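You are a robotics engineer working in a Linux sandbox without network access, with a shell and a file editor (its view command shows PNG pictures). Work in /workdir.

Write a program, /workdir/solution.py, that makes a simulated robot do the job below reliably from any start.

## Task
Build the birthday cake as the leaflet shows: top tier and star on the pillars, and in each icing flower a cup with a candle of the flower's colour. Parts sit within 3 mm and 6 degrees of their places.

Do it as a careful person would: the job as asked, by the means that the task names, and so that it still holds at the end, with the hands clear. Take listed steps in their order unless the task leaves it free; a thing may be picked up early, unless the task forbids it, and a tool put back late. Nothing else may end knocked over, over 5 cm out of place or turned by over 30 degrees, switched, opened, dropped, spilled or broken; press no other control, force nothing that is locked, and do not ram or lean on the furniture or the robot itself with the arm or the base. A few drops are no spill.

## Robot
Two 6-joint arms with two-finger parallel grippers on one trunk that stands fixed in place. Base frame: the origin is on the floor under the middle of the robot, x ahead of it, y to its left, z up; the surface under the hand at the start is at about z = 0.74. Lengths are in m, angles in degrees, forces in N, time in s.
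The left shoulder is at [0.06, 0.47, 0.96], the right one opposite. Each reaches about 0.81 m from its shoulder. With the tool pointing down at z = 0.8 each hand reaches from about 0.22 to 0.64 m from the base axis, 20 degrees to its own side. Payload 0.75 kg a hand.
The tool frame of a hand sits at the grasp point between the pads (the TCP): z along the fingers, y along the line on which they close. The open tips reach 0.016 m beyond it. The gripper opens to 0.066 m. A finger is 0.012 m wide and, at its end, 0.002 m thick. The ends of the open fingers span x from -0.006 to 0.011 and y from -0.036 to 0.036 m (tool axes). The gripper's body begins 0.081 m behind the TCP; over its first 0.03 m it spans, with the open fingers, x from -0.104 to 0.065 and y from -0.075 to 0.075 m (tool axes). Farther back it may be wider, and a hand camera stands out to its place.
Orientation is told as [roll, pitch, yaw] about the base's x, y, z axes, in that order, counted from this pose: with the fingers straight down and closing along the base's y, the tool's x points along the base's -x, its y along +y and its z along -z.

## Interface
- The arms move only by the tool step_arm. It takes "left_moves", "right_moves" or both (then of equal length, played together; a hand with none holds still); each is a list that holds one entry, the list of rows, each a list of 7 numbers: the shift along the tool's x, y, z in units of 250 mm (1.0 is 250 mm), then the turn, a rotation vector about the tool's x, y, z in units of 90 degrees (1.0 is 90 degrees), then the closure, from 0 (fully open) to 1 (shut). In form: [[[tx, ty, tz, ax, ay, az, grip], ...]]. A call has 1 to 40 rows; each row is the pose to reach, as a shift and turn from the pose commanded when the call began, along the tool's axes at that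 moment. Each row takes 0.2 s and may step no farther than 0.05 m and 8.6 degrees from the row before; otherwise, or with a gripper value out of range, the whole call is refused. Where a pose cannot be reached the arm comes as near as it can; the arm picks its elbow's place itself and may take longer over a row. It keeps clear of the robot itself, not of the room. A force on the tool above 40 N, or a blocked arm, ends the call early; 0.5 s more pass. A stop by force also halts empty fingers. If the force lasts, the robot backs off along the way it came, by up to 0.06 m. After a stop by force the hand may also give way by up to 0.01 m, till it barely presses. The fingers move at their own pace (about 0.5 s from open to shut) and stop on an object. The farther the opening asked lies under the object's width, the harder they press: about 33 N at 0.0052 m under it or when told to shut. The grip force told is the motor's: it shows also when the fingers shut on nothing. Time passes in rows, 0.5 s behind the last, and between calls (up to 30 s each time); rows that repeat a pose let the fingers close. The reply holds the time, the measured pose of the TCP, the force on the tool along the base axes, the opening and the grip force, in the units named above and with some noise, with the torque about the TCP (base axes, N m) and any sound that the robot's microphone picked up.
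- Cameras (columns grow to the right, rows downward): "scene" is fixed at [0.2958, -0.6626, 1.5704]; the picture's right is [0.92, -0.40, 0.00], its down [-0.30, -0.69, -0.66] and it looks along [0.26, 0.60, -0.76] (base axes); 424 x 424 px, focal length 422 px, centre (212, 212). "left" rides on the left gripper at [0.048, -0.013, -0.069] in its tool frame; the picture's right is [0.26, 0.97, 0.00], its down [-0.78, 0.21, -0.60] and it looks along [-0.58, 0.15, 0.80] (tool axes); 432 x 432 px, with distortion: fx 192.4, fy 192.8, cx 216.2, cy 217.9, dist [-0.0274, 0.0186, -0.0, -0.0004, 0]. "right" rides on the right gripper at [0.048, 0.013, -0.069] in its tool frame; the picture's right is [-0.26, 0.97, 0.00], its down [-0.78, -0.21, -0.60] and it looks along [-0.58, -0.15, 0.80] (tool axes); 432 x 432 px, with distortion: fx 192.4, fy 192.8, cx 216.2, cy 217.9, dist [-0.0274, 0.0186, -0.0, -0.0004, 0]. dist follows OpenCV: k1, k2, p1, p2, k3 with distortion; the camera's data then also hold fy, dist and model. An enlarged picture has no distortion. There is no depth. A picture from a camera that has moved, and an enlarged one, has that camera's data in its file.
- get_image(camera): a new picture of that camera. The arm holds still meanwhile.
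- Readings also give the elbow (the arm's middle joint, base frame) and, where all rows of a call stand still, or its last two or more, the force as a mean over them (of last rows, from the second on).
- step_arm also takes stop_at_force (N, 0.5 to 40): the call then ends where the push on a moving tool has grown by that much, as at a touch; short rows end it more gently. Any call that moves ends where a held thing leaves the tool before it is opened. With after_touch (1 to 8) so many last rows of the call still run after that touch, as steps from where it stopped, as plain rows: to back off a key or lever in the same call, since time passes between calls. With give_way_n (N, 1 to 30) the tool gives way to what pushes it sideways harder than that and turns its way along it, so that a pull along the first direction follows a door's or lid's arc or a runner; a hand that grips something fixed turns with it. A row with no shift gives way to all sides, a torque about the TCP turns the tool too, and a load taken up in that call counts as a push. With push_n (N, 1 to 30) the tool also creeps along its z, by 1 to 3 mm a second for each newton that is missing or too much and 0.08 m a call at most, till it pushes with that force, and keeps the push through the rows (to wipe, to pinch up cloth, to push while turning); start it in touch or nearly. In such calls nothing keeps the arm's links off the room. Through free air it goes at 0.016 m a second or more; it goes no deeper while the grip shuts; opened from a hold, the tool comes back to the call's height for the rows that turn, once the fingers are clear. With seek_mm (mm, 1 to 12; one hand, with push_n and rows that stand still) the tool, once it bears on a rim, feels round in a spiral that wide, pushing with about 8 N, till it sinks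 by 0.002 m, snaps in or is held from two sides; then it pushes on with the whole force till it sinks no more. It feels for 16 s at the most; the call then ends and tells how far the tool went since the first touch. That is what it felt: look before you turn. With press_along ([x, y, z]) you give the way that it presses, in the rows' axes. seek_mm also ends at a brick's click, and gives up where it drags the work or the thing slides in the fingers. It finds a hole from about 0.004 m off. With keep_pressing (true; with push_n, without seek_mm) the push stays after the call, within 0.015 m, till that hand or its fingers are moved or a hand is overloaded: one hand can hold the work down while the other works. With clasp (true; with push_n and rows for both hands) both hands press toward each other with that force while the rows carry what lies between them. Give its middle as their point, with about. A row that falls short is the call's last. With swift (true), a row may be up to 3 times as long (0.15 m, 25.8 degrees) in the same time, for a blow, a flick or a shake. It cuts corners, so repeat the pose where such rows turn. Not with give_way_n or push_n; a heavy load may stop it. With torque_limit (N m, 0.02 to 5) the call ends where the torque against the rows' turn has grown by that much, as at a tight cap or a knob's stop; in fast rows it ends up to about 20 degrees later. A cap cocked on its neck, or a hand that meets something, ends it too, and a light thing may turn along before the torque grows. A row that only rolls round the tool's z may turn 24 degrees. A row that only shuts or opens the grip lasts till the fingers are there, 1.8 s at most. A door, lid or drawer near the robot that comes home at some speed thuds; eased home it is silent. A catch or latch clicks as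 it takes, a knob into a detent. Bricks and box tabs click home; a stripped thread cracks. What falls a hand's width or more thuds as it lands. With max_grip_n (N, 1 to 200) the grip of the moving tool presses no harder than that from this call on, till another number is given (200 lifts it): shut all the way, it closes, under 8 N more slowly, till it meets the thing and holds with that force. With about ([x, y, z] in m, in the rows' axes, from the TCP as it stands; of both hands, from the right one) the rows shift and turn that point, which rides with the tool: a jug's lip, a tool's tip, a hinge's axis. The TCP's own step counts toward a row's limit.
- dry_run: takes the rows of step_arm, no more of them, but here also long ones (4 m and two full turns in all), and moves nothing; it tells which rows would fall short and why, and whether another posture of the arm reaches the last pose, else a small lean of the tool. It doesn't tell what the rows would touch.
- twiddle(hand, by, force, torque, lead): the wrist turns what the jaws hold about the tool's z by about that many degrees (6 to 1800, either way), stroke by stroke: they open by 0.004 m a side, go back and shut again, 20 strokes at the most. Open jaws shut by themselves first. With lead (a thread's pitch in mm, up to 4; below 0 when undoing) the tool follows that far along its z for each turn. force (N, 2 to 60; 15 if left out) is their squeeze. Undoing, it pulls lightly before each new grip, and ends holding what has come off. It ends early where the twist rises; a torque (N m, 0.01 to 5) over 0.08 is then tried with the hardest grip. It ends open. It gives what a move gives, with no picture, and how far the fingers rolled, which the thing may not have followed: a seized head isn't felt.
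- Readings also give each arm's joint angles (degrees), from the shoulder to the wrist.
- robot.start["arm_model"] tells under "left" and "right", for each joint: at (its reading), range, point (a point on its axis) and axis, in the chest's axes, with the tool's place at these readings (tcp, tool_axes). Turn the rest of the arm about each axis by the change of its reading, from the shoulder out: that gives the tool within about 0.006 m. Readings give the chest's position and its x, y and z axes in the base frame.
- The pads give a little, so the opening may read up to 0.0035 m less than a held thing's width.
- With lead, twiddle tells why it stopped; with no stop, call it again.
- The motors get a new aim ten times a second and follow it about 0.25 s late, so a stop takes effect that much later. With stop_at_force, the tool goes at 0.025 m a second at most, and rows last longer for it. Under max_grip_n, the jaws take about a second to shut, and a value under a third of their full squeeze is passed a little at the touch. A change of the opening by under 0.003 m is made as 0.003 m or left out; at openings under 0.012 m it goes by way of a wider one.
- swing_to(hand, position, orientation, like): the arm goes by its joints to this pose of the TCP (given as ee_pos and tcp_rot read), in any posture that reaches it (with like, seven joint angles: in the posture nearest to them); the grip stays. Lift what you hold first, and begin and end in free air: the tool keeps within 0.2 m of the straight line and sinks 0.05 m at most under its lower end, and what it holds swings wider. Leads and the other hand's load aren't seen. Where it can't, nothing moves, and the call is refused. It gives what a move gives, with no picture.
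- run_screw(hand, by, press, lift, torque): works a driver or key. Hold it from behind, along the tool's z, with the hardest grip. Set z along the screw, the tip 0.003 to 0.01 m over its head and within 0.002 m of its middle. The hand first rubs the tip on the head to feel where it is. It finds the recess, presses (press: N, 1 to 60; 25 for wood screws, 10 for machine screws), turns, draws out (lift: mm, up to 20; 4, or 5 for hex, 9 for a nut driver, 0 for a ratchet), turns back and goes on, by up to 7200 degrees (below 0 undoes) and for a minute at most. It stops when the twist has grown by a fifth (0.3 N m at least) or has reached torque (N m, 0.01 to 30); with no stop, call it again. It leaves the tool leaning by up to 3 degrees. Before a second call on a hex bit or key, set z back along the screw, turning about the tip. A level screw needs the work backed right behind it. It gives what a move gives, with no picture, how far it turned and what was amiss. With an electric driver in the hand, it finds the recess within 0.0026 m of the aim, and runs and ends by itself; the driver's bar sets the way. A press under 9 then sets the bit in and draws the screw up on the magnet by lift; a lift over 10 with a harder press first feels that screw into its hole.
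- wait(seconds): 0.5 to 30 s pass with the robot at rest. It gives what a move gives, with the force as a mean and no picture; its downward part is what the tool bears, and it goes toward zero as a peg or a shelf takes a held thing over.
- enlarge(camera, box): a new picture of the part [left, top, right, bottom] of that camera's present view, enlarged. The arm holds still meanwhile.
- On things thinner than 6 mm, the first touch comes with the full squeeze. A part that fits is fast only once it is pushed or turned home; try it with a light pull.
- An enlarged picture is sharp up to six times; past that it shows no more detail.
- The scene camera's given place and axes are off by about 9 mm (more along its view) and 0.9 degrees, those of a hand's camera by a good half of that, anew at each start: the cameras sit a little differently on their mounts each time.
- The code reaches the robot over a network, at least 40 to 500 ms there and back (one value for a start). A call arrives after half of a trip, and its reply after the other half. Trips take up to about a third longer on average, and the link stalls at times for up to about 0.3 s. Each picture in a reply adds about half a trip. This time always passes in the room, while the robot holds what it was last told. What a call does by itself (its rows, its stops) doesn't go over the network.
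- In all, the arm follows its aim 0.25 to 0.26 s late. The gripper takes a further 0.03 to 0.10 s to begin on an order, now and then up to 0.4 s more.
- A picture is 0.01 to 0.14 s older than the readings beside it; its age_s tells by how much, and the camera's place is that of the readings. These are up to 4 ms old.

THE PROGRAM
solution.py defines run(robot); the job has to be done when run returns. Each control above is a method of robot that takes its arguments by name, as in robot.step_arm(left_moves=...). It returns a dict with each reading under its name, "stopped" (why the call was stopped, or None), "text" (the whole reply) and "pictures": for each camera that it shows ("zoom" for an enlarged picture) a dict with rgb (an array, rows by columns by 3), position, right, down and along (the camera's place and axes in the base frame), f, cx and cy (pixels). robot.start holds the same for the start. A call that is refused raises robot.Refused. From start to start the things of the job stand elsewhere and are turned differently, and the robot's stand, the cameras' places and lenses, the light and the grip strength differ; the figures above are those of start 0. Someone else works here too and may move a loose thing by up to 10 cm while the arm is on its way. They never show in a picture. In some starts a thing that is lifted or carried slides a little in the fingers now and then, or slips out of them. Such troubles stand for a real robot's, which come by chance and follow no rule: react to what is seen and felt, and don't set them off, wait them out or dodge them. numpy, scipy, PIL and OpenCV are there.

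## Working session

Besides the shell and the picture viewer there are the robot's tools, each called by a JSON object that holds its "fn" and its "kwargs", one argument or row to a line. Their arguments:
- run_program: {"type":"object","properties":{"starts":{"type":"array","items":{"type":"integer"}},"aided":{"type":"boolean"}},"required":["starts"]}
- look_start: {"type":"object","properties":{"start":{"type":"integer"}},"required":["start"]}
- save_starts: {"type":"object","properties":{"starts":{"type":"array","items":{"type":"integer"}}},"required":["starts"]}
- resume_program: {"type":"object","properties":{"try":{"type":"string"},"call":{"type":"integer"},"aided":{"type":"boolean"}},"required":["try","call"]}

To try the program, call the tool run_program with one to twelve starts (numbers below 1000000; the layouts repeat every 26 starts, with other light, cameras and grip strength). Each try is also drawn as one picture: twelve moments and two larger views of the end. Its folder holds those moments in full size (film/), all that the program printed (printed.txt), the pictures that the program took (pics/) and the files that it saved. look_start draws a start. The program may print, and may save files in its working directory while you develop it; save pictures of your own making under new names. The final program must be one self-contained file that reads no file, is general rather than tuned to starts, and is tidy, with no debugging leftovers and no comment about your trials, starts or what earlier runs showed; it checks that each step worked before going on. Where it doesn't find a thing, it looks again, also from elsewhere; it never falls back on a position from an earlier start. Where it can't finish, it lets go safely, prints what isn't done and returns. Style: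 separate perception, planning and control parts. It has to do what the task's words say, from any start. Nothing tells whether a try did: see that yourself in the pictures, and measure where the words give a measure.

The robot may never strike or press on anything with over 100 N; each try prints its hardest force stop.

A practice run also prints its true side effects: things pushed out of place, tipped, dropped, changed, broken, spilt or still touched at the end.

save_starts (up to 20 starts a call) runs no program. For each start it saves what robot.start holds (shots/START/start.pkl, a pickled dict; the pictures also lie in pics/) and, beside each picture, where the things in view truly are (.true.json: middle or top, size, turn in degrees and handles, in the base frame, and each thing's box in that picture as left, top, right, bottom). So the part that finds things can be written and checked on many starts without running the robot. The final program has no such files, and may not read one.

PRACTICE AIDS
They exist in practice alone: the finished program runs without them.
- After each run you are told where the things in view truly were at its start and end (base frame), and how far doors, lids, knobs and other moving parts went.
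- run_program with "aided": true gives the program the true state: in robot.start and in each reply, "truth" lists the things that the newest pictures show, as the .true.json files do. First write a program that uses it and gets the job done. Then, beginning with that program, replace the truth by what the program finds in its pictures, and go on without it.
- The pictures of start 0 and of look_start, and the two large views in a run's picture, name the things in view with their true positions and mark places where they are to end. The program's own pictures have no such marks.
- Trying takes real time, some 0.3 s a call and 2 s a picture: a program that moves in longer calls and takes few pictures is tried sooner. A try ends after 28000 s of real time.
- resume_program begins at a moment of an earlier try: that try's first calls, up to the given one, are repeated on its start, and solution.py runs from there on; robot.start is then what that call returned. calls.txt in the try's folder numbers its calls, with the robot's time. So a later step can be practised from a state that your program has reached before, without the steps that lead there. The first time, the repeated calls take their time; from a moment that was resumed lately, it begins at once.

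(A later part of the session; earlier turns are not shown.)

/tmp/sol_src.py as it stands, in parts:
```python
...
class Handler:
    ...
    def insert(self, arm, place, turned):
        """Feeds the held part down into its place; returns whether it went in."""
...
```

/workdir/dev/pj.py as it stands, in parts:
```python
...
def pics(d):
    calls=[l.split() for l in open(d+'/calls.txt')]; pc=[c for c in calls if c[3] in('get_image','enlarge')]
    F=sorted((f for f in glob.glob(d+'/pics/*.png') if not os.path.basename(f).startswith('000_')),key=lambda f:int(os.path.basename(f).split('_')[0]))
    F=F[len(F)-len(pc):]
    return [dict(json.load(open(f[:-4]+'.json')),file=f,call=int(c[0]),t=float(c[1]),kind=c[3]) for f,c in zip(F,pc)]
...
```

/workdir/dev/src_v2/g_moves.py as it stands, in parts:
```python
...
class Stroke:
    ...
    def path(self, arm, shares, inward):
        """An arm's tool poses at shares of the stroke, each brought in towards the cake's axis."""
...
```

View /tmp/s.png

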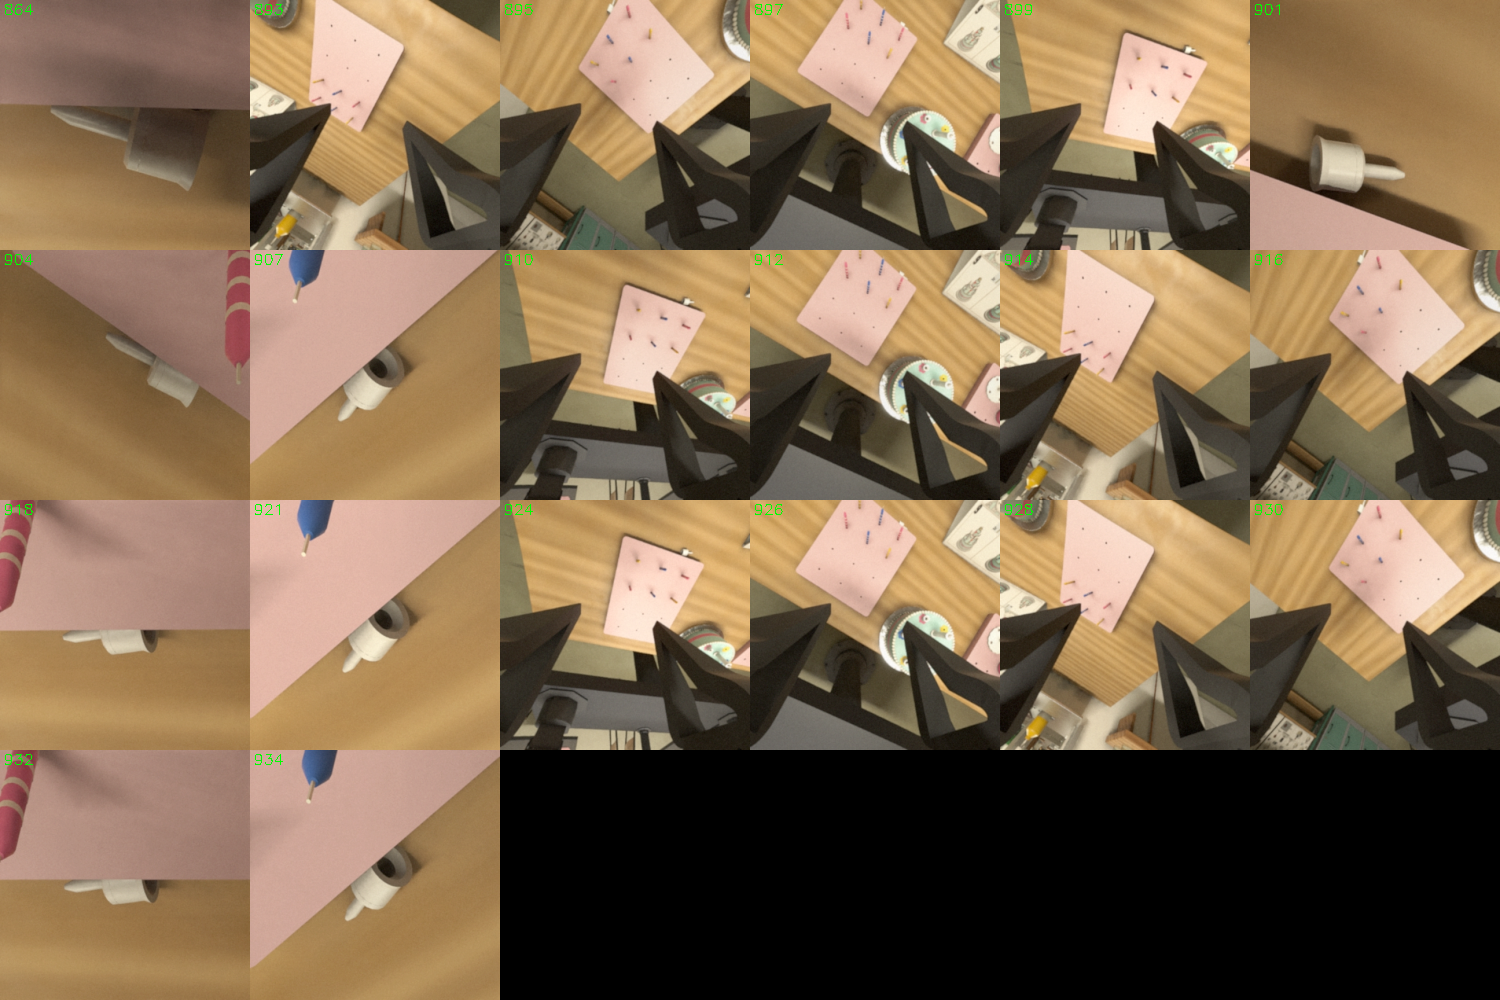

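```bash
cd /workdir; for d in runs/0*; do s=${d##*start}; if [ $((s%26)) = 7 ]; then echo "$d: $(grep -h 'Not done\|is built\|undone' $d/printed.txt $d/full.txt 2>/dev/null | tail -1 | cut -c1-100)"; grep -h "TRANSFER [a-z]* cup 7[01]" -A8 $d/full.txt 2>/dev/null | cut -c1-250 | head -14; fi; done; cat src/h_control.py | sed -n 150,322p
```

```text
runs/012_start7: 
runs/018_start33: 
runs/033_start59:     print('# setbacks',job.setbacks,'undone',[str(p) for p in job.world.places if not p.part]); verd
@774 774 TRANSFER left cup 712.9 180.3 746.3; HAND 432.9 -3.3 1013.6; 8.44 3
778 confirm [0.93/130] 0.7 -0.1 -0.3 / 1.2 -0.3 1.2;
d: -1.2 -1.0 8.7; 0 d: -2.3 0.3 2.9; 0 d: -1.2 0.6 0.1; 0 784 gripped cup -0.8 0.5 0.3 / 0.2 0.2 -0.2; 0.0132
792 offered [0.90/241] -0.2 -1.6 0.1 / -8.9 -8.4 -6.0; 0.5 0.3 0.5;
792 meet -15.0 1.9 7.3 / -6.6 13.4 -26.4; 2.86
796 offered [0.92/221] 0.1 0.2 0.3 / 0.2 0.6 -0.7; 0.3 -0.4 0.3;
796 meet -0.8 0.8 2.2 / -0.0 0.4 -0.9; 2.03
d: -0.9 -8.9 5.4; 0 d: -0.7 -4.3 2.5; 0 d: 0.2 -1.1 1.8; 0 d: 0.5 0.1 -0.0; 0 804 gripped cup 0.4 1.5 -0.6 / -0.0 -0.3 0.1; 0.0151
@807 807 TRANSFER right cup 431.5 0.1 1015.1; cup 463.6 19.0 822.2; 1.84 0
runs/040_start85: # setbacks 5 undone []
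@906 906 TRANSFER left cup 712.9 180.6 746.8; HAND 432.9 -3.3 1013.6; 8.88 3
911 confirm [0.87/122] 1.2 0.3 -1.3 / 0.4 -0.1 0.4;
d: 1.4 -0.0 12.9; 0 d: -0.3 -0.3 3.8; 0 d: 0.5 -0.7 2.8; 0.65 d: 0.2 0.1 1.0; 0.37 d: 0.2 0.0 -0.1; 0 919 gripped cup 0.2 -0.0 -0.3 / -0.5 -1.1 0.3; 0.0132
u: -1.6 0.2 -0.3; -0.22 u: 0.8 0.8 4.2; 0 u: -0.2 -0.1 7.5; -0.06414 u: 1.0 -0.9 14.6; -0.40 u: -1.5 1.0 15.6; 0.36 933 offered [0.91/196] 0.7 0.9 2.1 / -3.0 -3.8 -4.3; -0.8 -0.2 0.4;
933 meet -6.4 3.2 5.9 / -2.5 -3.6 -4.5; 3.79
d: 2.8 -7.1 5.0; 0 d: 2.5 -3.3 2.4; 0 d: 0.6 -1.0 1.4; 0 d: 0.1 0.0 -0.5; 0 941 gripped cup 0.1 0.3 -0.6 / -0.0 -0.6 -0.2; 0.0143
@944 944 TRANSFER right cup 429.9 -0.6 1011.8; cup 460.0 30.9 822.4; 2.75 0
951 measure [0.85/212] 0.0 -0.0 -0.0 / -0.1 -0.1 0.2; [0.88/102] -0.1 0.1 -0.0 / -0.0 -0.0 0.0;
951 slid 0.4 1.1 -1.4 / 0.0 -1.6 0.4; doubt 0.23
runs/045_start111:     print('# setbacks',job.setbacks,'undone',[str(p) for p in job.world.places if not p.part]); verd
@862 862 TRANSFER left cup 713.3 181.4 746.6; HAND 432.9 -3.3 1013.6; 8.30 3
866 confirm [0.87/130] 2.2 -0.6 -0.4 / 0.4 -0.1 0.0;
d: -0.8 1.0 8.2; 0 d: -0.8 -0.0 3.0; 0 d: -0.4 0.3 0.3; 0 872 gripped cup -0.5 0.6 -0.1 / -0.1 -0.2 -0.4; 0.0137
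u: 0.3 1.1 0.8; 2.19 u: -0.2 0.5 2.7; 2.75 u: -0.6 0.5 5.9; 3.10 u: -0.6 0.2 10.5; 0.41 u: 0.9 -1.0 18.2; 0.87 886 offered [0.92/239] 1.5 1.2 1.3 / -1.6 -3.5 0.5; 0.6 0.4 0.7;
886 meet -3.7 4.0 2.3 / -1.4 -3.3 0.5; 2.48
d: 2.9 -9.5 6.6; 0 d: 2.2 -5.1 3.2; 0 d: 0.9 -2.6 0.9; 0 d: 0.5 -1.5 -1.1; 0 d: -1.2 0.1 -0.6; 0 895 gripped cup -0.4 0.8 -0.4 / -0.3 -0.6 0.1; 0.0144
@898 898 TRANSFER right cup 433.4 0.1 1014.3; cup 487.8 5.9 822.3; 2.03 0
904 measure [0.80/252] 0.0 -0.1 0.1 / -0.1 0.0 -0.0; [0.92/122] 0.3 0.4 0.0 / 0.0 0.0 -0.1;
904 slid 1.1 1.9 0.3 / -0.6 -0.6 -0.1; doubt 0.12
runs/070_start189: # setbacks 4 undone []
@852 852 TRANSFER left cup 712.8 181.4 746.1; LAY 508.1 298.8 767.3; 7.34 4
856 confirm [0.92/130] -0.0 -0.3 0.1 / 1.5 -0.4 1.8;
d: 0.3 0.3 9.9; 0 d: -0.3 1.0 3.8; 0 d: -1.3 0.2 0.8; 0 d: -0.2 -0.4 0.4; 0.23 863 gripped cup 0.4 -0.2 0.6 / -0.2 -0.4 0.0; 0.0136
u: -1.4 0.4 0.1; 0 u: 0.5 -0.5 4.0; 1.27 u: 1.0 0.7 7.4; 2.48 u: -0.3 -0.0 12.0; 0.65 u: 0.0 -0.0 17.1; 5.15 d: 0.1 -0.3 10.2; 0 d: 1.1 -0.5 5.7; 0 d: 0.1 0.4 2.4; 0 d: -0.8 0.4 -0.7; 0 878 laid -0.7 0.4 -0.7 / 0.1 0.1 0.0;
884 confirm [0.90/127] -0.2 0.0 -1.8 / 1.7 -1.0 1.8;
@884 884 TRANSFER left cup 507.0 299.0 765.5; cup 476.5 18.8 822.3; 0.53 0
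889 confirm [0.94/147] -0.5 -0.3 -0.8 / -0.6 0.4 -0.3;
d: 0.3 0.7 11.0; 0 d: -1.1 -0.1 4.8; 0 d: 0.0 -0.3 1.1; 0 d: 0.9 -0.0 0.2; 0 896 gripped cup 0.9 0.1 0.3 / -0.1 -0.6 0.3; 0.0146
u: 1.1 0.4 4.1; 0.06245 u: 0.4 0.4 8.2; 0 u: 0.2 0.2 12.8; 0.03377 u: -0.1 0.1 16.8; 0.08769 u: -1.0 -0.7 20.4; 0 909 measure [0.83/259] 0.0 0.1 0.0 / 0.0 -0.1 0.1; [0.90/130] 0.1 0.3 -0.2 / -0.0 0.0 -0.1;
runs/092_start215: Not done: cup, yellow candle.
            reply = self.call("step_arm", **moves, **options)
            for arm, poses in commands.items():
                arm.command = poses[first:first + 40][-1]
                arm.learn_band(arm.q - before[arm])
                if reply["stopped"] or "out of reach" in reply["text"]:
                    arm.guess_command()
            for arm in self.arms:
                if arm.load and not arm.grip.is_met_at(arm.opening, 0.3):
                    part, arm.load = arm.load, None
                    raise Lost(part, "slipped out of the fingers")
            if reply["stopped"]:
                raise Trouble(f"the arm was stopped: {reply['stopped']}")
            for arm in commands if "out of reach" in reply["text"] else ():
                self.resume(arm)

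    def rows(self, arm, postures, pace):
        """Commanded poses that lead through the postures at a pace (metres a row)."""
        aims = np.vstack([arm.aim, arm.aims_for(postures)])
        aims = np.vstack([np.linspace(a, b, 4, endpoint=False) for a, b in zip(aims, aims[1:])] + [aims[-1]])
        poses = arm.kinematics.nominal(aims)
        steps = difference(poses[1:], poses[:-1])
        effort = np.max([length(steps[:, :3]) / pace, length(steps[:, 3:]) / (8 * DEG),
                         np.abs(np.diff(aims, axis=0)).max(1) / (12 * DEG)], axis=0)
        effort = np.r_[0, np.cumsum(effort + 1e-9)]
        at = np.linspace(0, effort[-1], int(effort[-1]) + 2)[1:]
        return list(arm.kinematics.nominal(np.stack([np.interp(at, effort, a) for a in aims.T], -1)))

    def travel(self, arm, waypoints, pace=0.045):
        """Goes through free air, evenly by the joints from each posture to the next."""
        self.resume(arm)
        for goal in waypoints:
            self.play({arm: self.rows(arm, np.linspace(arm.q, goal, 12)[1:], pace)})

    def resume(self, arm):
        """Makes the command known again by naming a pose where the arm stands."""
        if not arm.sure:
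            aim = arm.q - arm.kinematics.friction(arm.q).mean(0)
            pose = arm.kinematics.nominal(aim)
            angles = Rotation.from_matrix((pose @ TOOL_DOWN)[:3, :3]).as_euler("xyz", degrees=True)
            self.call("swing_to", hand=arm.hand, position=pose[:3, 3].tolist(), orientation=angles.tolist(),
                      like=np.insert(np.degrees(aim * arm.kinematics.signs), 2, 0).tolist())
            arm.command, arm.sure = pose, True

    def line(self, arm, goal, pace=0.012):
        """Moves the tool straight to a pose."""
        start = arm.tool
        way = difference(goal, start)
        shares = np.linspace(0, 1, int(length(way[:3]) / 0.004) + 3)[1:]
        self.play({arm: self.rows(arm, arm.postures([nudged(start, way * s) for s in shares]), pace)})

    def lift(self, arm, height, pace=0.012):
        self.line(arm, shift(height * Z) @ arm.tool, pace)

    def draw_out(self, arm, height):
        """Lifts a held part, at first by short steps; returns False, with the part set back, if it sticks."""
        start = arm.tool
        for step in np.array([2, 3, 4, 4, 4]) * MM:
            self.line(arm, shift(((arm.tool - start)[2, 3] + step) * Z) @ start, 0.008)
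            LOG('   up', difference(arm.tool, start)[:3] / MM, float(arm.held_down / MM))
            if arm.held_down > 8 * MM:
                self.ease(arm, start)
                return False
        self.line(arm, shift(height * Z) @ start, 0.008)
        return True

    def ease(self, arm, goal):
        """Moves the tool to a pose nearby, and no longer presses or pulls."""
        arm.band_errors = np.zeros((2, 6))
        self.line(arm, goal)

    def shove(self, arm, point, touch, way):
        """Pushes the cake along a level way from the tool pose of the touch; returns how far it went.

        The joints are braced for the push, and the point of the tool is aimed a little low, most where the
        load sets in. The push ends early where that point rises or is held up.
        """
        ahead, gone, lag = unit(way), 0.0, 0.0
        self.line(arm, touch)
        for count in range(40):
            if count < 2:
                arm.band_errors -= GIVE / 2 * (arm.levers(point) @ ahead)
            step, before = min(6 * MM, length(way) - gone), gone
            self.line(arm, shift((gone + step) * ahead - (4.5 if count == 1 else 3) * MM * Z) @ touch)
            off = apply(arm.tool, point) - apply(touch, point)
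            gone = off @ ahead
            lag = max(0.0, lag + step - 1.3 * (gone - before))
            LOG('   shove', (off - gone * ahead) / MM, float(gone / MM), float(lag / MM))
            if gone > length(way) - 2 * MM or off[2] > 3 * MM or lag > 0.02:
                break
        return gone

    def creep(self, arm, point, goal, step):
        """One fine step of a point of the tool, steering sideways for a goal; returns where it is then."""
        here = apply(arm.tool, point)
        aside = goal - here - (goal - here) @ unit(step) * unit(step)
        way = arm.command_for(point, here + step + 0.6 * aside)[:3, 3] - arm.command[:3, 3]
        count = int(length(way) / 0.006) + 1
        self.play({arm: [shift(way * (n + 1) / count) @ arm.command for n in range(count)]})
        return apply(arm.tool, point)

    def feed(self, arm, point, goal, stride, ahead=-Z):
        """Feeds a point of the tool ahead to a goal, steering sideways; returns the way that is left.

        The joints never turn back. A tool that falls behind is bearing on something, and ends it.
        """
        left, lag = (goal - apply(arm.tool, point)) @ ahead, 0.0
        for _ in range(40):
            if left < 0.6 * MM or lag > 4 * MM:
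                break
            step, before = min(left, np.clip(left / 2, 2 * MM, stride)), left
            here = self.creep(arm, point, goal, step * ahead)
            left = (goal - here) @ ahead
            lag = max(0.0, lag + step - 1.3 * (before - left))
            LOG('   down', (here - goal) / MM, lag / MM)
        return left

    def approach(self, arm, point, goal, ahead=-Z):
        """Comes up to a tool pose along a direction; returns the way that is left."""
        way = (goal - arm.tool)[:3, 3] @ ahead
        for gone in (0.007, 0.014):
            self.line(arm, shift((gone - way) * ahead) @ goal)
        return self.feed(arm, point, apply(goal, point), 0.01, ahead)

    def feel_table(self, arm, point, tool):
        """Feels for the table under a tool pose; returns how far a point of the tool sank below its reckoned top."""
        deepest = 8 * MM
        self.approach(arm, point, tool)
        left = self.feed(arm, point, np.r_[apply(tool, point)[:2], TABLE_Z - deepest], 2 * MM)
        LOG('felt', arm.hand, float((left - deepest) / MM))
        self.ease(arm, shift(4 * MM * Z) @ tool)
        return max(0.0, deepest - left)

    def aim_at(self, arm, point, mouth):
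        """Steers a point of the tool down to just over the mouth of a hole; returns whether it got there."""
        start = shift(mouth + 9 * MM * Z - apply(arm.tool, point)) @ arm.tool
        for _ in range(40):
            off, turned = apply(arm.tool, point) - mouth, length(difference(arm.tool, start)[3:]) > 3 * DEG
            LOG('   centre', off / MM, *['T'] * int(turned))
            if off[2] < 3.2 * MM and length(off[:2]) < 0.8 * MM and not turned:
                return True
            if off[2] < 1.5 * MM or turned:
                self.line(arm, start)
            else:
                self.creep(arm, point, mouth, -Z * np.clip(0.4 * (off[2] - 2 * MM), 0.5 * MM, 2 * MM))
        return False

    def open(self, arm, opening):
        arm.load, arm.closure = None, float(np.clip(1 - opening / FULL_OPENING, 0, 1))
        self.play({arm: [arm.command] * 2})

    def shut(self, arm, squeeze=200):
        options = {"max_grip_n": squeeze} if squeeze != arm.squeeze else {}
        arm.closure, arm.squeeze = 1.0, squeeze
        self.play({arm: [arm.command] * 2}, **options)

    def picture(self, arm, target=None, radius=0.0):
        """A view from an arm's camera: the whole of it, or enlarged round a ball."""
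        if target is None:
            picture = self.call("get_image", camera=arm.hand)["pictures"][arm.hand]
        else:
            whole = View(arm.lens, arm.tool @ arm.kinematics.eye())
            pixels = whole.project(target + radius * np.vstack([whole.pose[:3, :2].T, -whole.pose[:3, :2].T]))
            half = np.clip(np.ptp(pixels, axis=0).max() / 2, 36, whole.size.min() / 2)
            middle = np.clip(pixels.mean(0), half, whole.size - half)
            box = np.rint(np.r_[middle - half, middle + half]).astype(int).tolist()
            picture = self.call("enlarge", camera=arm.hand, box=box)["pictures"]["zoom"]
        told = told_pose(picture)
        hands = [thing for a in self.arms for thing in arm_things(a, a.q, a.opening)]
        view = View(picture, arm.true_camera(told), (arm.hand, self.moves), hands)
        if arm.balance is None and target is None:
            arm.balance = colour_balance(view)
        view.told, view.balance = told, view.balance if arm.balance is None else arm.balance
        return view
```

```bash
cd /workdir/dev; ls -la --time-style=+%H:%M x*.py | awk '{print $6,$7,$5}' | sort | tr '\n' ';'; echo; for f in x17 x18 x19 x20 x21; do echo "== $f"; cut -c1-230 $f.py | head -32; done; cd ..; ls runs | awk -F_start '{if ($2%26==4||$2%26==23) printf "%s ",$0}'
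```

```text
02:21 x1.py 628;02:35 x2.py 1854;02:50 x3.py 932;03:23 x4.py 355;04:14 x6.py 2524;04:16 x5.py 2605;04:29 x7.py 1031;04:38 x8.py 185;05:27 x9.py 1197;06:25 x10.py 983;06:50 x11.py 2052;07:54 xr.py 418;08:08 x12.py 1698;12:26 x13.py 765;13:46 x14.py 1645;15:01 x15.py 2255;15:03 x16.py 3035;15:07 x17.py 1600;15:26 x18.py 1839;17:11 x19.py 736;17:55 x20.py 2693;18:14 x21.py 1436;18:32 x0.py 457;20:34 x22.py 901;
== x17
def main(robot):
    r=pickle.load(open(f'/workdir/runs/033_start49/rec.pkl','rb')); job=loads([m for m in r['marks'] if m[1]=='move' and m[0]==368][-1][2]); job.rig.robot=robot; setjob(job)
    rig,w=job.rig,job.world; arm=rig.arms[0]; part=min(w.loose,key=lambda p:length(p.centre-[.479,.282,.76])); board=min(w.named('board'),key=lambda b:length(b.centre-part.centre))
    def cup():
        rig.picture(arm); t=min((t for t in robot.truth if 'cup' in t['name']),key=lambda t:length(t['centre']-part.centre))
        return t['centre'],t['tilt'],round(13.6*np.cos(t['tilt']*DEG).item()-(t['centre'][2]-.7597)*1000,1)
    def F(): return next((l['reply']['left_force']) for l in robot.log[::-1] if 'left_force' in l['reply'])
    rig.call('wait',seconds=10)
    for a in rig.arms: a.guess_command(); rig.resume(a)
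    rig.open(arm,30*MM)
    d=apply(turn(Z,yaw_of(board.pose)+90*DEG),X); yaw=wrap(bearing(d)-np.pi/2,np.pi); axis=np.cross(Z,d); off=part.pose[:3,3]-[.479,.281,.76]
    c=cup(); o=c[0]+off; th=c[1]*DEG
    goal=shift(o)@twist(np.r_[0,0,0,axis*th])@shift(2*MM*Z)@turn(Z,yaw)@TOOL_DOWN@shift(-PAD_X*X-16*MM*Z); ahead=goal[:3,2]
    rig.line(arm,shift(-0.03*ahead)@goal); rig.approach(arm,PADS,goal,ahead); rig.shut(arm); print('\n#',arm.opening,F(),cup()); start=arm.tool
    try:
      for n in range(6):
        rig.line(arm,shift(-ahead*((start-arm.tool)[:3,3]@ahead+3*MM))@start); print('#  ',(difference(arm.tool,start)[:3]/MM).round(1),round(arm.held_down/MM,1),arm.opening,F(),cup())
    except Trouble as e: print('#',e); rig.resume(arm)
    print('# end',cup())
run=dev(main)
== x18
def main(robot):
    r=pickle.load(open(f'/workdir/runs/{RUN}/rec.pkl','rb')); job=loads([m for m in r['marks'] if m[1]=='move' and m[0]==CALL][-1][2]); job.rig.robot=robot; setjob(job)
    rig,w=job.rig,job.world; arm=rig.arms[HAND]; part=min((p for p in w.loose if p.name=='cup' and lean_of(p.pose)<.3),key=lambda p:length(p.centre-NEAR)); board=min(w.named('board'),key=lambda b:length(b.centre-part.centre))
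    def F(): return next((l['reply'][arm.hand+'_force']) for l in robot.log[::-1] if 'left_force' in l['reply'])
    job.pilot.go_home(rig.other(arm)); job.pilot.go_home(arm); rig.open(arm,23*MM)
    d=apply(turn(Z,yaw_of(board.pose)+HEADING*DEG),X); yaw=wrap(bearing(d)-np.pi/2,np.pi); axis=np.cross(Z,d)
    grasp=turn(Z,yaw)@TOOL_DOWN@shift(-PAD_X*X-16*MM*Z)
    job.pilot.hover(arm,shift(part.pose[:3,3])@grasp,part.kind.rise); job.scout.confirm(arm,part); o=part.pose[:3,3]; level=o[2]; amp,h0,lever=32,3.5,7
    try:
        goal=shift(o+h0*MM*Z)@grasp
        left=rig.approach(arm,PADS,goal); rig.shut(arm); print('\n#',len(robot.log),(difference(arm.tool,goal)[:3]/MM).round(1),round(arm.held_down/MM,1),arm.opening,F()); start=arm.tool
        pivot=apply(arm.tool,FINGERTIP)*[1,1,0]+level*Z+lever*MM*d
        for a0,a1 in((0,amp/2),(amp/2,amp)):
            poses=[shift(1.5*MM*Z)@nudged(start,np.r_[0,0,0,axis*a*DEG],pivot) for a in np.linspace(a0,a1,5)[1:]]
            rig.play({arm:rig.rows(arm,arm.postures(poses),0.02)}); print('#   tilted',(difference(arm.tool,poses[-1])[:3]/MM).round(1),round(arm.held_down/MM,1),arm.opening,F())
    except Trouble as e: print('#',e); rig.resume(arm)
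    rig.open(arm,23*MM); rig.line(arm,arm.tool@shift(-0.03*Z))
    for n in range(10): rig.picture(arm,o,0.045); rig.call('wait',seconds=6)
HAND=0; HEADING=0; RUN,CALL,NEAR='040_start56',397,[.471,.095,.76]
run=dev(main)
== x19
def main(robot):
    r=pickle.load(open('/workdir/runs/070_start191/rec.pkl','rb'))
    job=loads([m for m in r['marks'] if m[0]==1703 and m[1]=='move'][0][2]); job.rig.robot=robot; setjob(job)
    left,right=job.rig.arms
    for a in job.rig.arms: a.update(robot.start)
    def state(i):
        t=robot.get_image(camera='scene')
        c=[x for x in t['truth'] if 'iced' in x['name']]
        print('#S',i,(apply(left.tool,FINGERTIP)/MM).round(1),[(np.round(x['centre'],4).tolist(),x['tilt'],x['yaw']) for x in c])
    for i in range(1716,STOP+1):
        l=r['log'][i-1]; p=job.rig.call(l['name'],**l['args'])
    state(i)
    l=r['log'][1731]
    for k in range(2): job.rig.call(l['name'],**l['args']); state('back')
run=dev(main)
== x20
def main(robot):
    r=pickle.load(open('/workdir/runs/070_start191/rec.pkl','rb'))
    job=loads([m for m in r['marks'] if m[0]==1703 and m[1]=='move'][0][2]); job.rig.robot=robot; setjob(job); rig=job.rig
    left,right=job.rig.arms
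    for a in job.rig.arms: a.update(robot.start)
    def state(i):
        t=robot.get_image(camera='scene')
        c=[x for x in t['truth'] if 'iced' in x['name']]
        tip=apply(left.tool,FINGERTIP)
        print('S',i,(tip/MM).round(1),[(np.round(x['centre'],4).tolist(),x['tilt'],x['yaw'],round(length(np.subtract(x['centre'],tip)[:2])/MM,1)) for x in c],round(left.held_down/MM,1),round(lean_of(TOOL_DOWN@left.tool)/DEG,1))
    # recover the command: swing_to at 1706 and all rows after it
    l=r['log'][1705]['args']; cmd=make_pose(Rotation.from_euler('xyz',l['orientation'],degrees=True).as_matrix(),l['position'])@TOOL_DOWN
    for i in range(1707,1732):
        l=r['log'][i-1]
        if 'left_moves' in l['args']:
            row=np.array(l['args']['left_moves'][0][-1]); cmd=cmd@make_pose(Rotation.from_rotvec(row[3:6]*np.pi/2).as_matrix(),row[:3]*.25)
        if i>1715:
            rig.call(l['name'],**l['args'])
            if i>1724: state(i)
    left.command,left.sure,left.closure=cmd,True,1.0
    left.band_errors=np.zeros((2,6))
    ahead=unit(np.array([88.6,-15.6,0])); start=left.tool; tip=apply(start,FINGERTIP); side=np.cross(Z,ahead)
    print(start.round(2))
    def about(axis,a,p): return shift(p)@turn(axis,a)@shift(-p)
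    if MODE=='down':
        for k in (4,8,12,16): rig.line(left,shift(-k*MM*ahead-3*MM*Z)@start); state(k)
    if MODE=='tilt':
        for k in (4,8,12): rig.line(left,about(side,k*DEG,tip+12*MM*Z)@start); state(k)
        s=left.tool
        for k in (4,8,12): rig.line(left,shift(-k*MM*ahead)@s); state(k)
    if MODE=='lean':
        for k in (4,8,12,16): rig.line(left,shift(-k/4*MM*ahead)@about(side,-k*DEG,tip)@start); state(k)
== x21
def main(robot):
    r=pickle.load(open('/workdir/runs/070_start191/rec.pkl','rb'))
    job=loads([m for m in r['marks'] if m[0]==1703 and m[1]=='move'][0][2]); job.rig.robot=robot; setjob(job); rig=job.rig
    left,right=job.rig.arms
    for a in job.rig.arms: a.update(robot.start); a.guess_command()
    left.closure=1.0
    def state(i):
        t=robot.get_image(camera='scene')
        c=[x for x in t['truth'] if 'iced' in x['name']]
        tip=apply(left.tool,FINGERTIP)
        print('\nS',i,(tip/MM).round(1),[(np.round(x['centre'],4).tolist(),x['tilt'],x['yaw'],round(length(np.subtract(x['centre'],tip)[:2])/MM,1)) for x in c],round(left.held_down/MM,1),round(lean_of(TOOL_DOWN@left.tool)/DEG,1))
    rig.resume(left); rig.lift(left,0.03)
    ease=rig.ease
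    def e(*a): state('end'); ease(*a); state('eased')
    rig.ease=e
    for ang,dist,left,face,lo in [(a,d,rig.arms[h],f,lo) for a,d,h,f,lo in WAYS]:
        way=apply(turn(Z,ang*DEG),dist*X)
        def ask(p):
            st=p.pushing(left,way); T=st.paths[:,0]; i=st.best(p.limit,np.where(((np.abs(T[:,2,1])>np.abs(T[:,2,0]))==(face=='back'))&(lean_of(TOOL_DOWN@T)>lo*DEG),0,np.inf))
            return i and Push(left,st.paths[i][0],way)
        push=job.plan(ask); print('tilt',round(lean_of(TOOL_DOWN@push.tool)/DEG),push.tool[2,:2].round(2))
        job.handler.push(push); state('lifted')
        job.scout.look_for_cake(left,(0.2,0.25),0.03)
run=dev(main)
012_start23 012_start4 017_start30 033_start49 034_start49 035_start49 036_start49 037_start49 038_start49 040_start56 041_start56 053_start23 054_start49 055_start49 056_start49 057_start49 058_start49 059_start49 060_start49 061_start49 062_start49 063_start49 064_start56 065_start56 066_start56 067_start56 068_start56 069_start56 087_start205 092_start212 
```

```bash
cd /workdir; ls runs/092_start217/film runs/092_start217/pics | tail -22 | tr '\n' ' '; python3 - <<'EOF'
import sys; sys.path.insert(0,'dev')
import cv2,numpy as np
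from pj import pics
# the four wide zooms of the last inspection of each try
rows=[]
for s in (213,214,216,217,218,219,220,221,222,223):
    P=pics(f'/workdir/runs/092_start{s}')
    print(s,[(p['call'],p['kind'][0],int(p['f'])) for p in P[-8:]])
EOF
```

```text
901_zoom.json 901_zoom.png 904_zoom.json 904_zoom.png 905_zoom.json 905_zoom.png 915_zoom.json 915_zoom.png 916_zoom.json 916_zoom.png 919_zoom.json 919_zoom.png 920_zoom.json 920_zoom.png 938_zoom.json 938_zoom.png 939_zoom.json 939_zoom.png 963_zoom.json 963_zoom.png 987_zoom.json 987_zoom.png 213 [(1314, 'e', 283), (1319, 'e', 354), (1320, 'e', 357), (1359, 'e', 314), (1364, 'e', 282), (1365, 'e', 280), (1371, 'e', 356), (1372, 'e', 279)]
214 [(1410, 'e', 280), (1416, 'e', 283), (1417, 'e', 357), (1458, 'e', 309), (1463, 'e', 351), (1464, 'e', 357), (1467, 'e', 353), (1468, 'e', 354)]
216 [(1377, 'e', 284), (1382, 'e', 277), (1383, 'e', 280), (1411, 'e', 312), (1416, 'e', 356), (1417, 'e', 281), (1422, 'e', 344), (1423, 'e', 277)]
217 [(2293, 'e', 356), (2298, 'e', 356), (2299, 'e', 277), (2325, 'e', 309), (2329, 'e', 357), (2330, 'e', 354), (2335, 'e', 359), (2336, 'e', 278)]
218 [(1227, 'e', 714), (1228, 'e', 457), (1241, 'e', 733), (1242, 'e', 552), (1247, 'e', 356), (1248, 'e', 359), (1254, 'e', 270), (1255, 'e', 284)]
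219 [(1259, 'e', 720), (1260, 'e', 428), (1272, 'e', 727), (1273, 'e', 517), (1280, 'e', 282), (1281, 'e', 356), (1286, 'e', 357), (1287, 'e', 279)]
220 [(1498, 'e', 356), (1503, 'e', 356), (1504, 'e', 282), (1530, 'e', 310), (1535, 'e', 353), (1536, 'e', 282), (1539, 'e', 356), (1540, 'e', 279)]
221 [(1341, 'e', 353), (1346, 'e', 281), (1347, 'e', 357), (1376, 'e', 314), (1380, 'e', 356), (1381, 'e', 282), (1386, 'e', 277), (1387, 'e', 283)]
222 [(1283, 'e', 270), (1284, 'e', 583), (1300, 'e', 248), (1301, 'e', 600), (1307, 'e', 353), (1308, 'e', 277), (1313, 'e', 281), (1314, 'e', 279)]
223 [(1223, 'e', 359), (1228, 'e', 279), (1229, 'e', 354), (1271, 'e', 314), (1275, 'e', 351), (1276, 'e', 354), (1279, 'e', 348), (1280, 'e', 354)]
```

View /workdir/runs/092_start217/film.png

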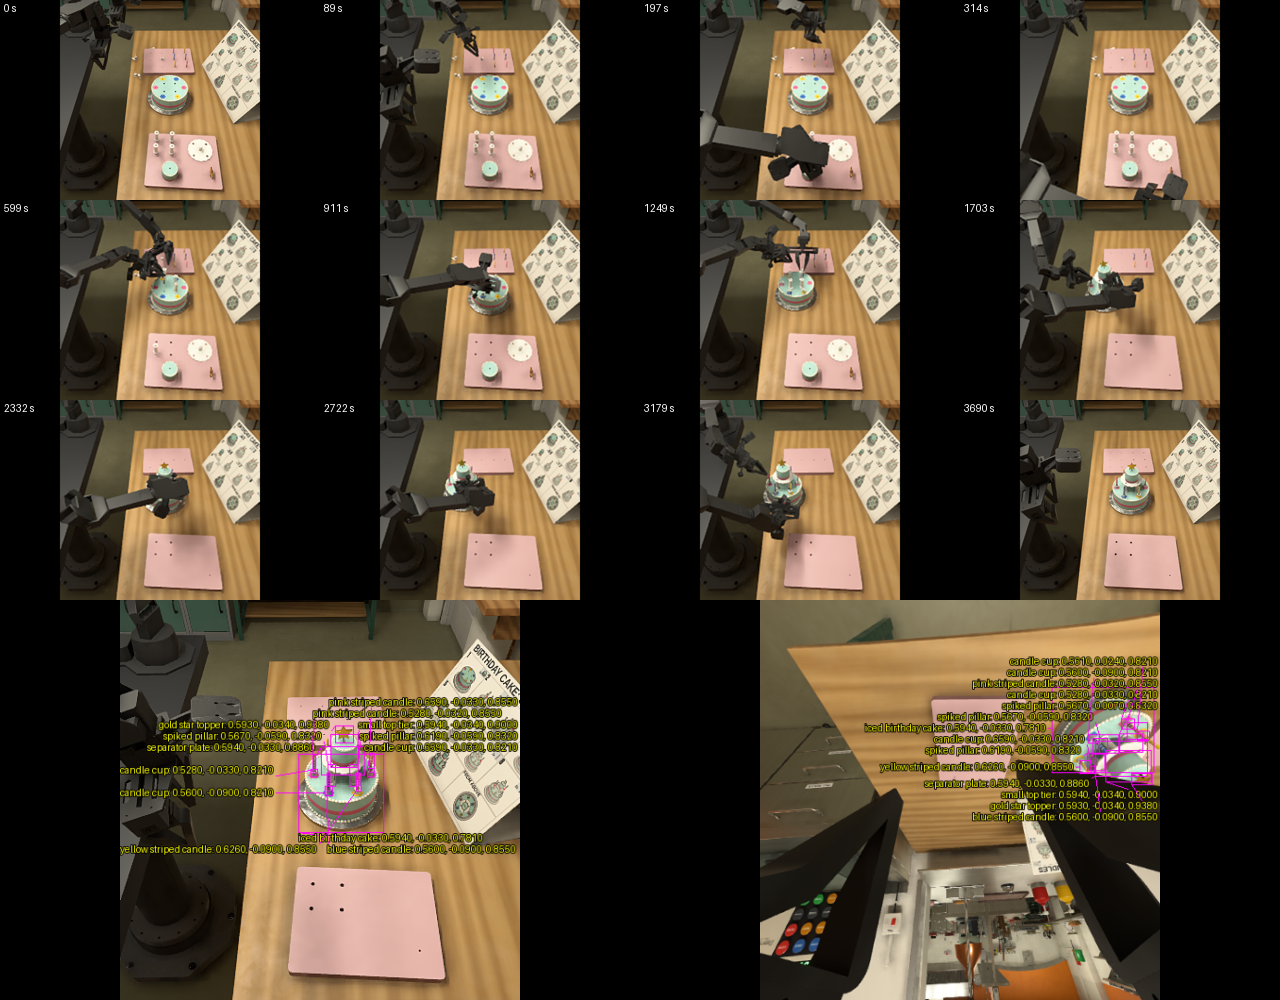

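```bash
cd /workdir; python3 - <<'EOF'
import sys; sys.path.insert(0,'dev')
import cv2,numpy as np
from pj import pics
for name,S in (('a',(214,216,217,218,219)),('b',(220,221,222,223,213))):
    rows=[]
    for s in S:
        P=pics(f'/workdir/runs/092_start{s}')[-4:]; ims=[]
        for p in P:
            im=cv2.imread(p['file']); h=im.shape[0]; im=im[int(.08*h):int(.92*h),int(.08*h):int(.92*h)]
            im=cv2.resize(im,(340,340),interpolation=cv2.INTER_AREA); im=((im/255.)**.8*255).astype(np.uint8); cv2.putText(im,str(s),(3,16),0,.6,(0,255,0),2); ims.append(im)
        rows.append(np.hstack(ims))
    cv2.imwrite(f'/tmp/end_{name}.png',np.vstack(rows))
EOF
grep -n "def is_seat" -A14 src/b_models.py
```

```text
471:    def is_seat(self, place, pose, reach=2.5 * MM):
472-        """Whether a pose of a place's part is within what the task allows, with a margin."""
473-        symmetry = place.kind.symmetry
474-        off = difference(pose, self.seat(place))[:3]
475-        twisted = wrap(yaw_of(pose) - yaw_of(self.cake.pose), 2 * np.pi / symmetry) if symmetry else 0.0
476-        LOG('sits', off / MM, float(lean_of(pose) / DEG), float(twisted / DEG))
477-        return length(off) < reach and max(lean_of(pose), abs(twisted)) < 5.5 * DEG
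478-
479-    def vacate(self, place):
480-        """Empties a place; a part that its part bore counts as lost."""
481-        for above in self.places:
482-            if above.support is place and above.part:
483-                self.lost.append(above.part)
484-                self.vacate(above)
485-        place.part = None
```

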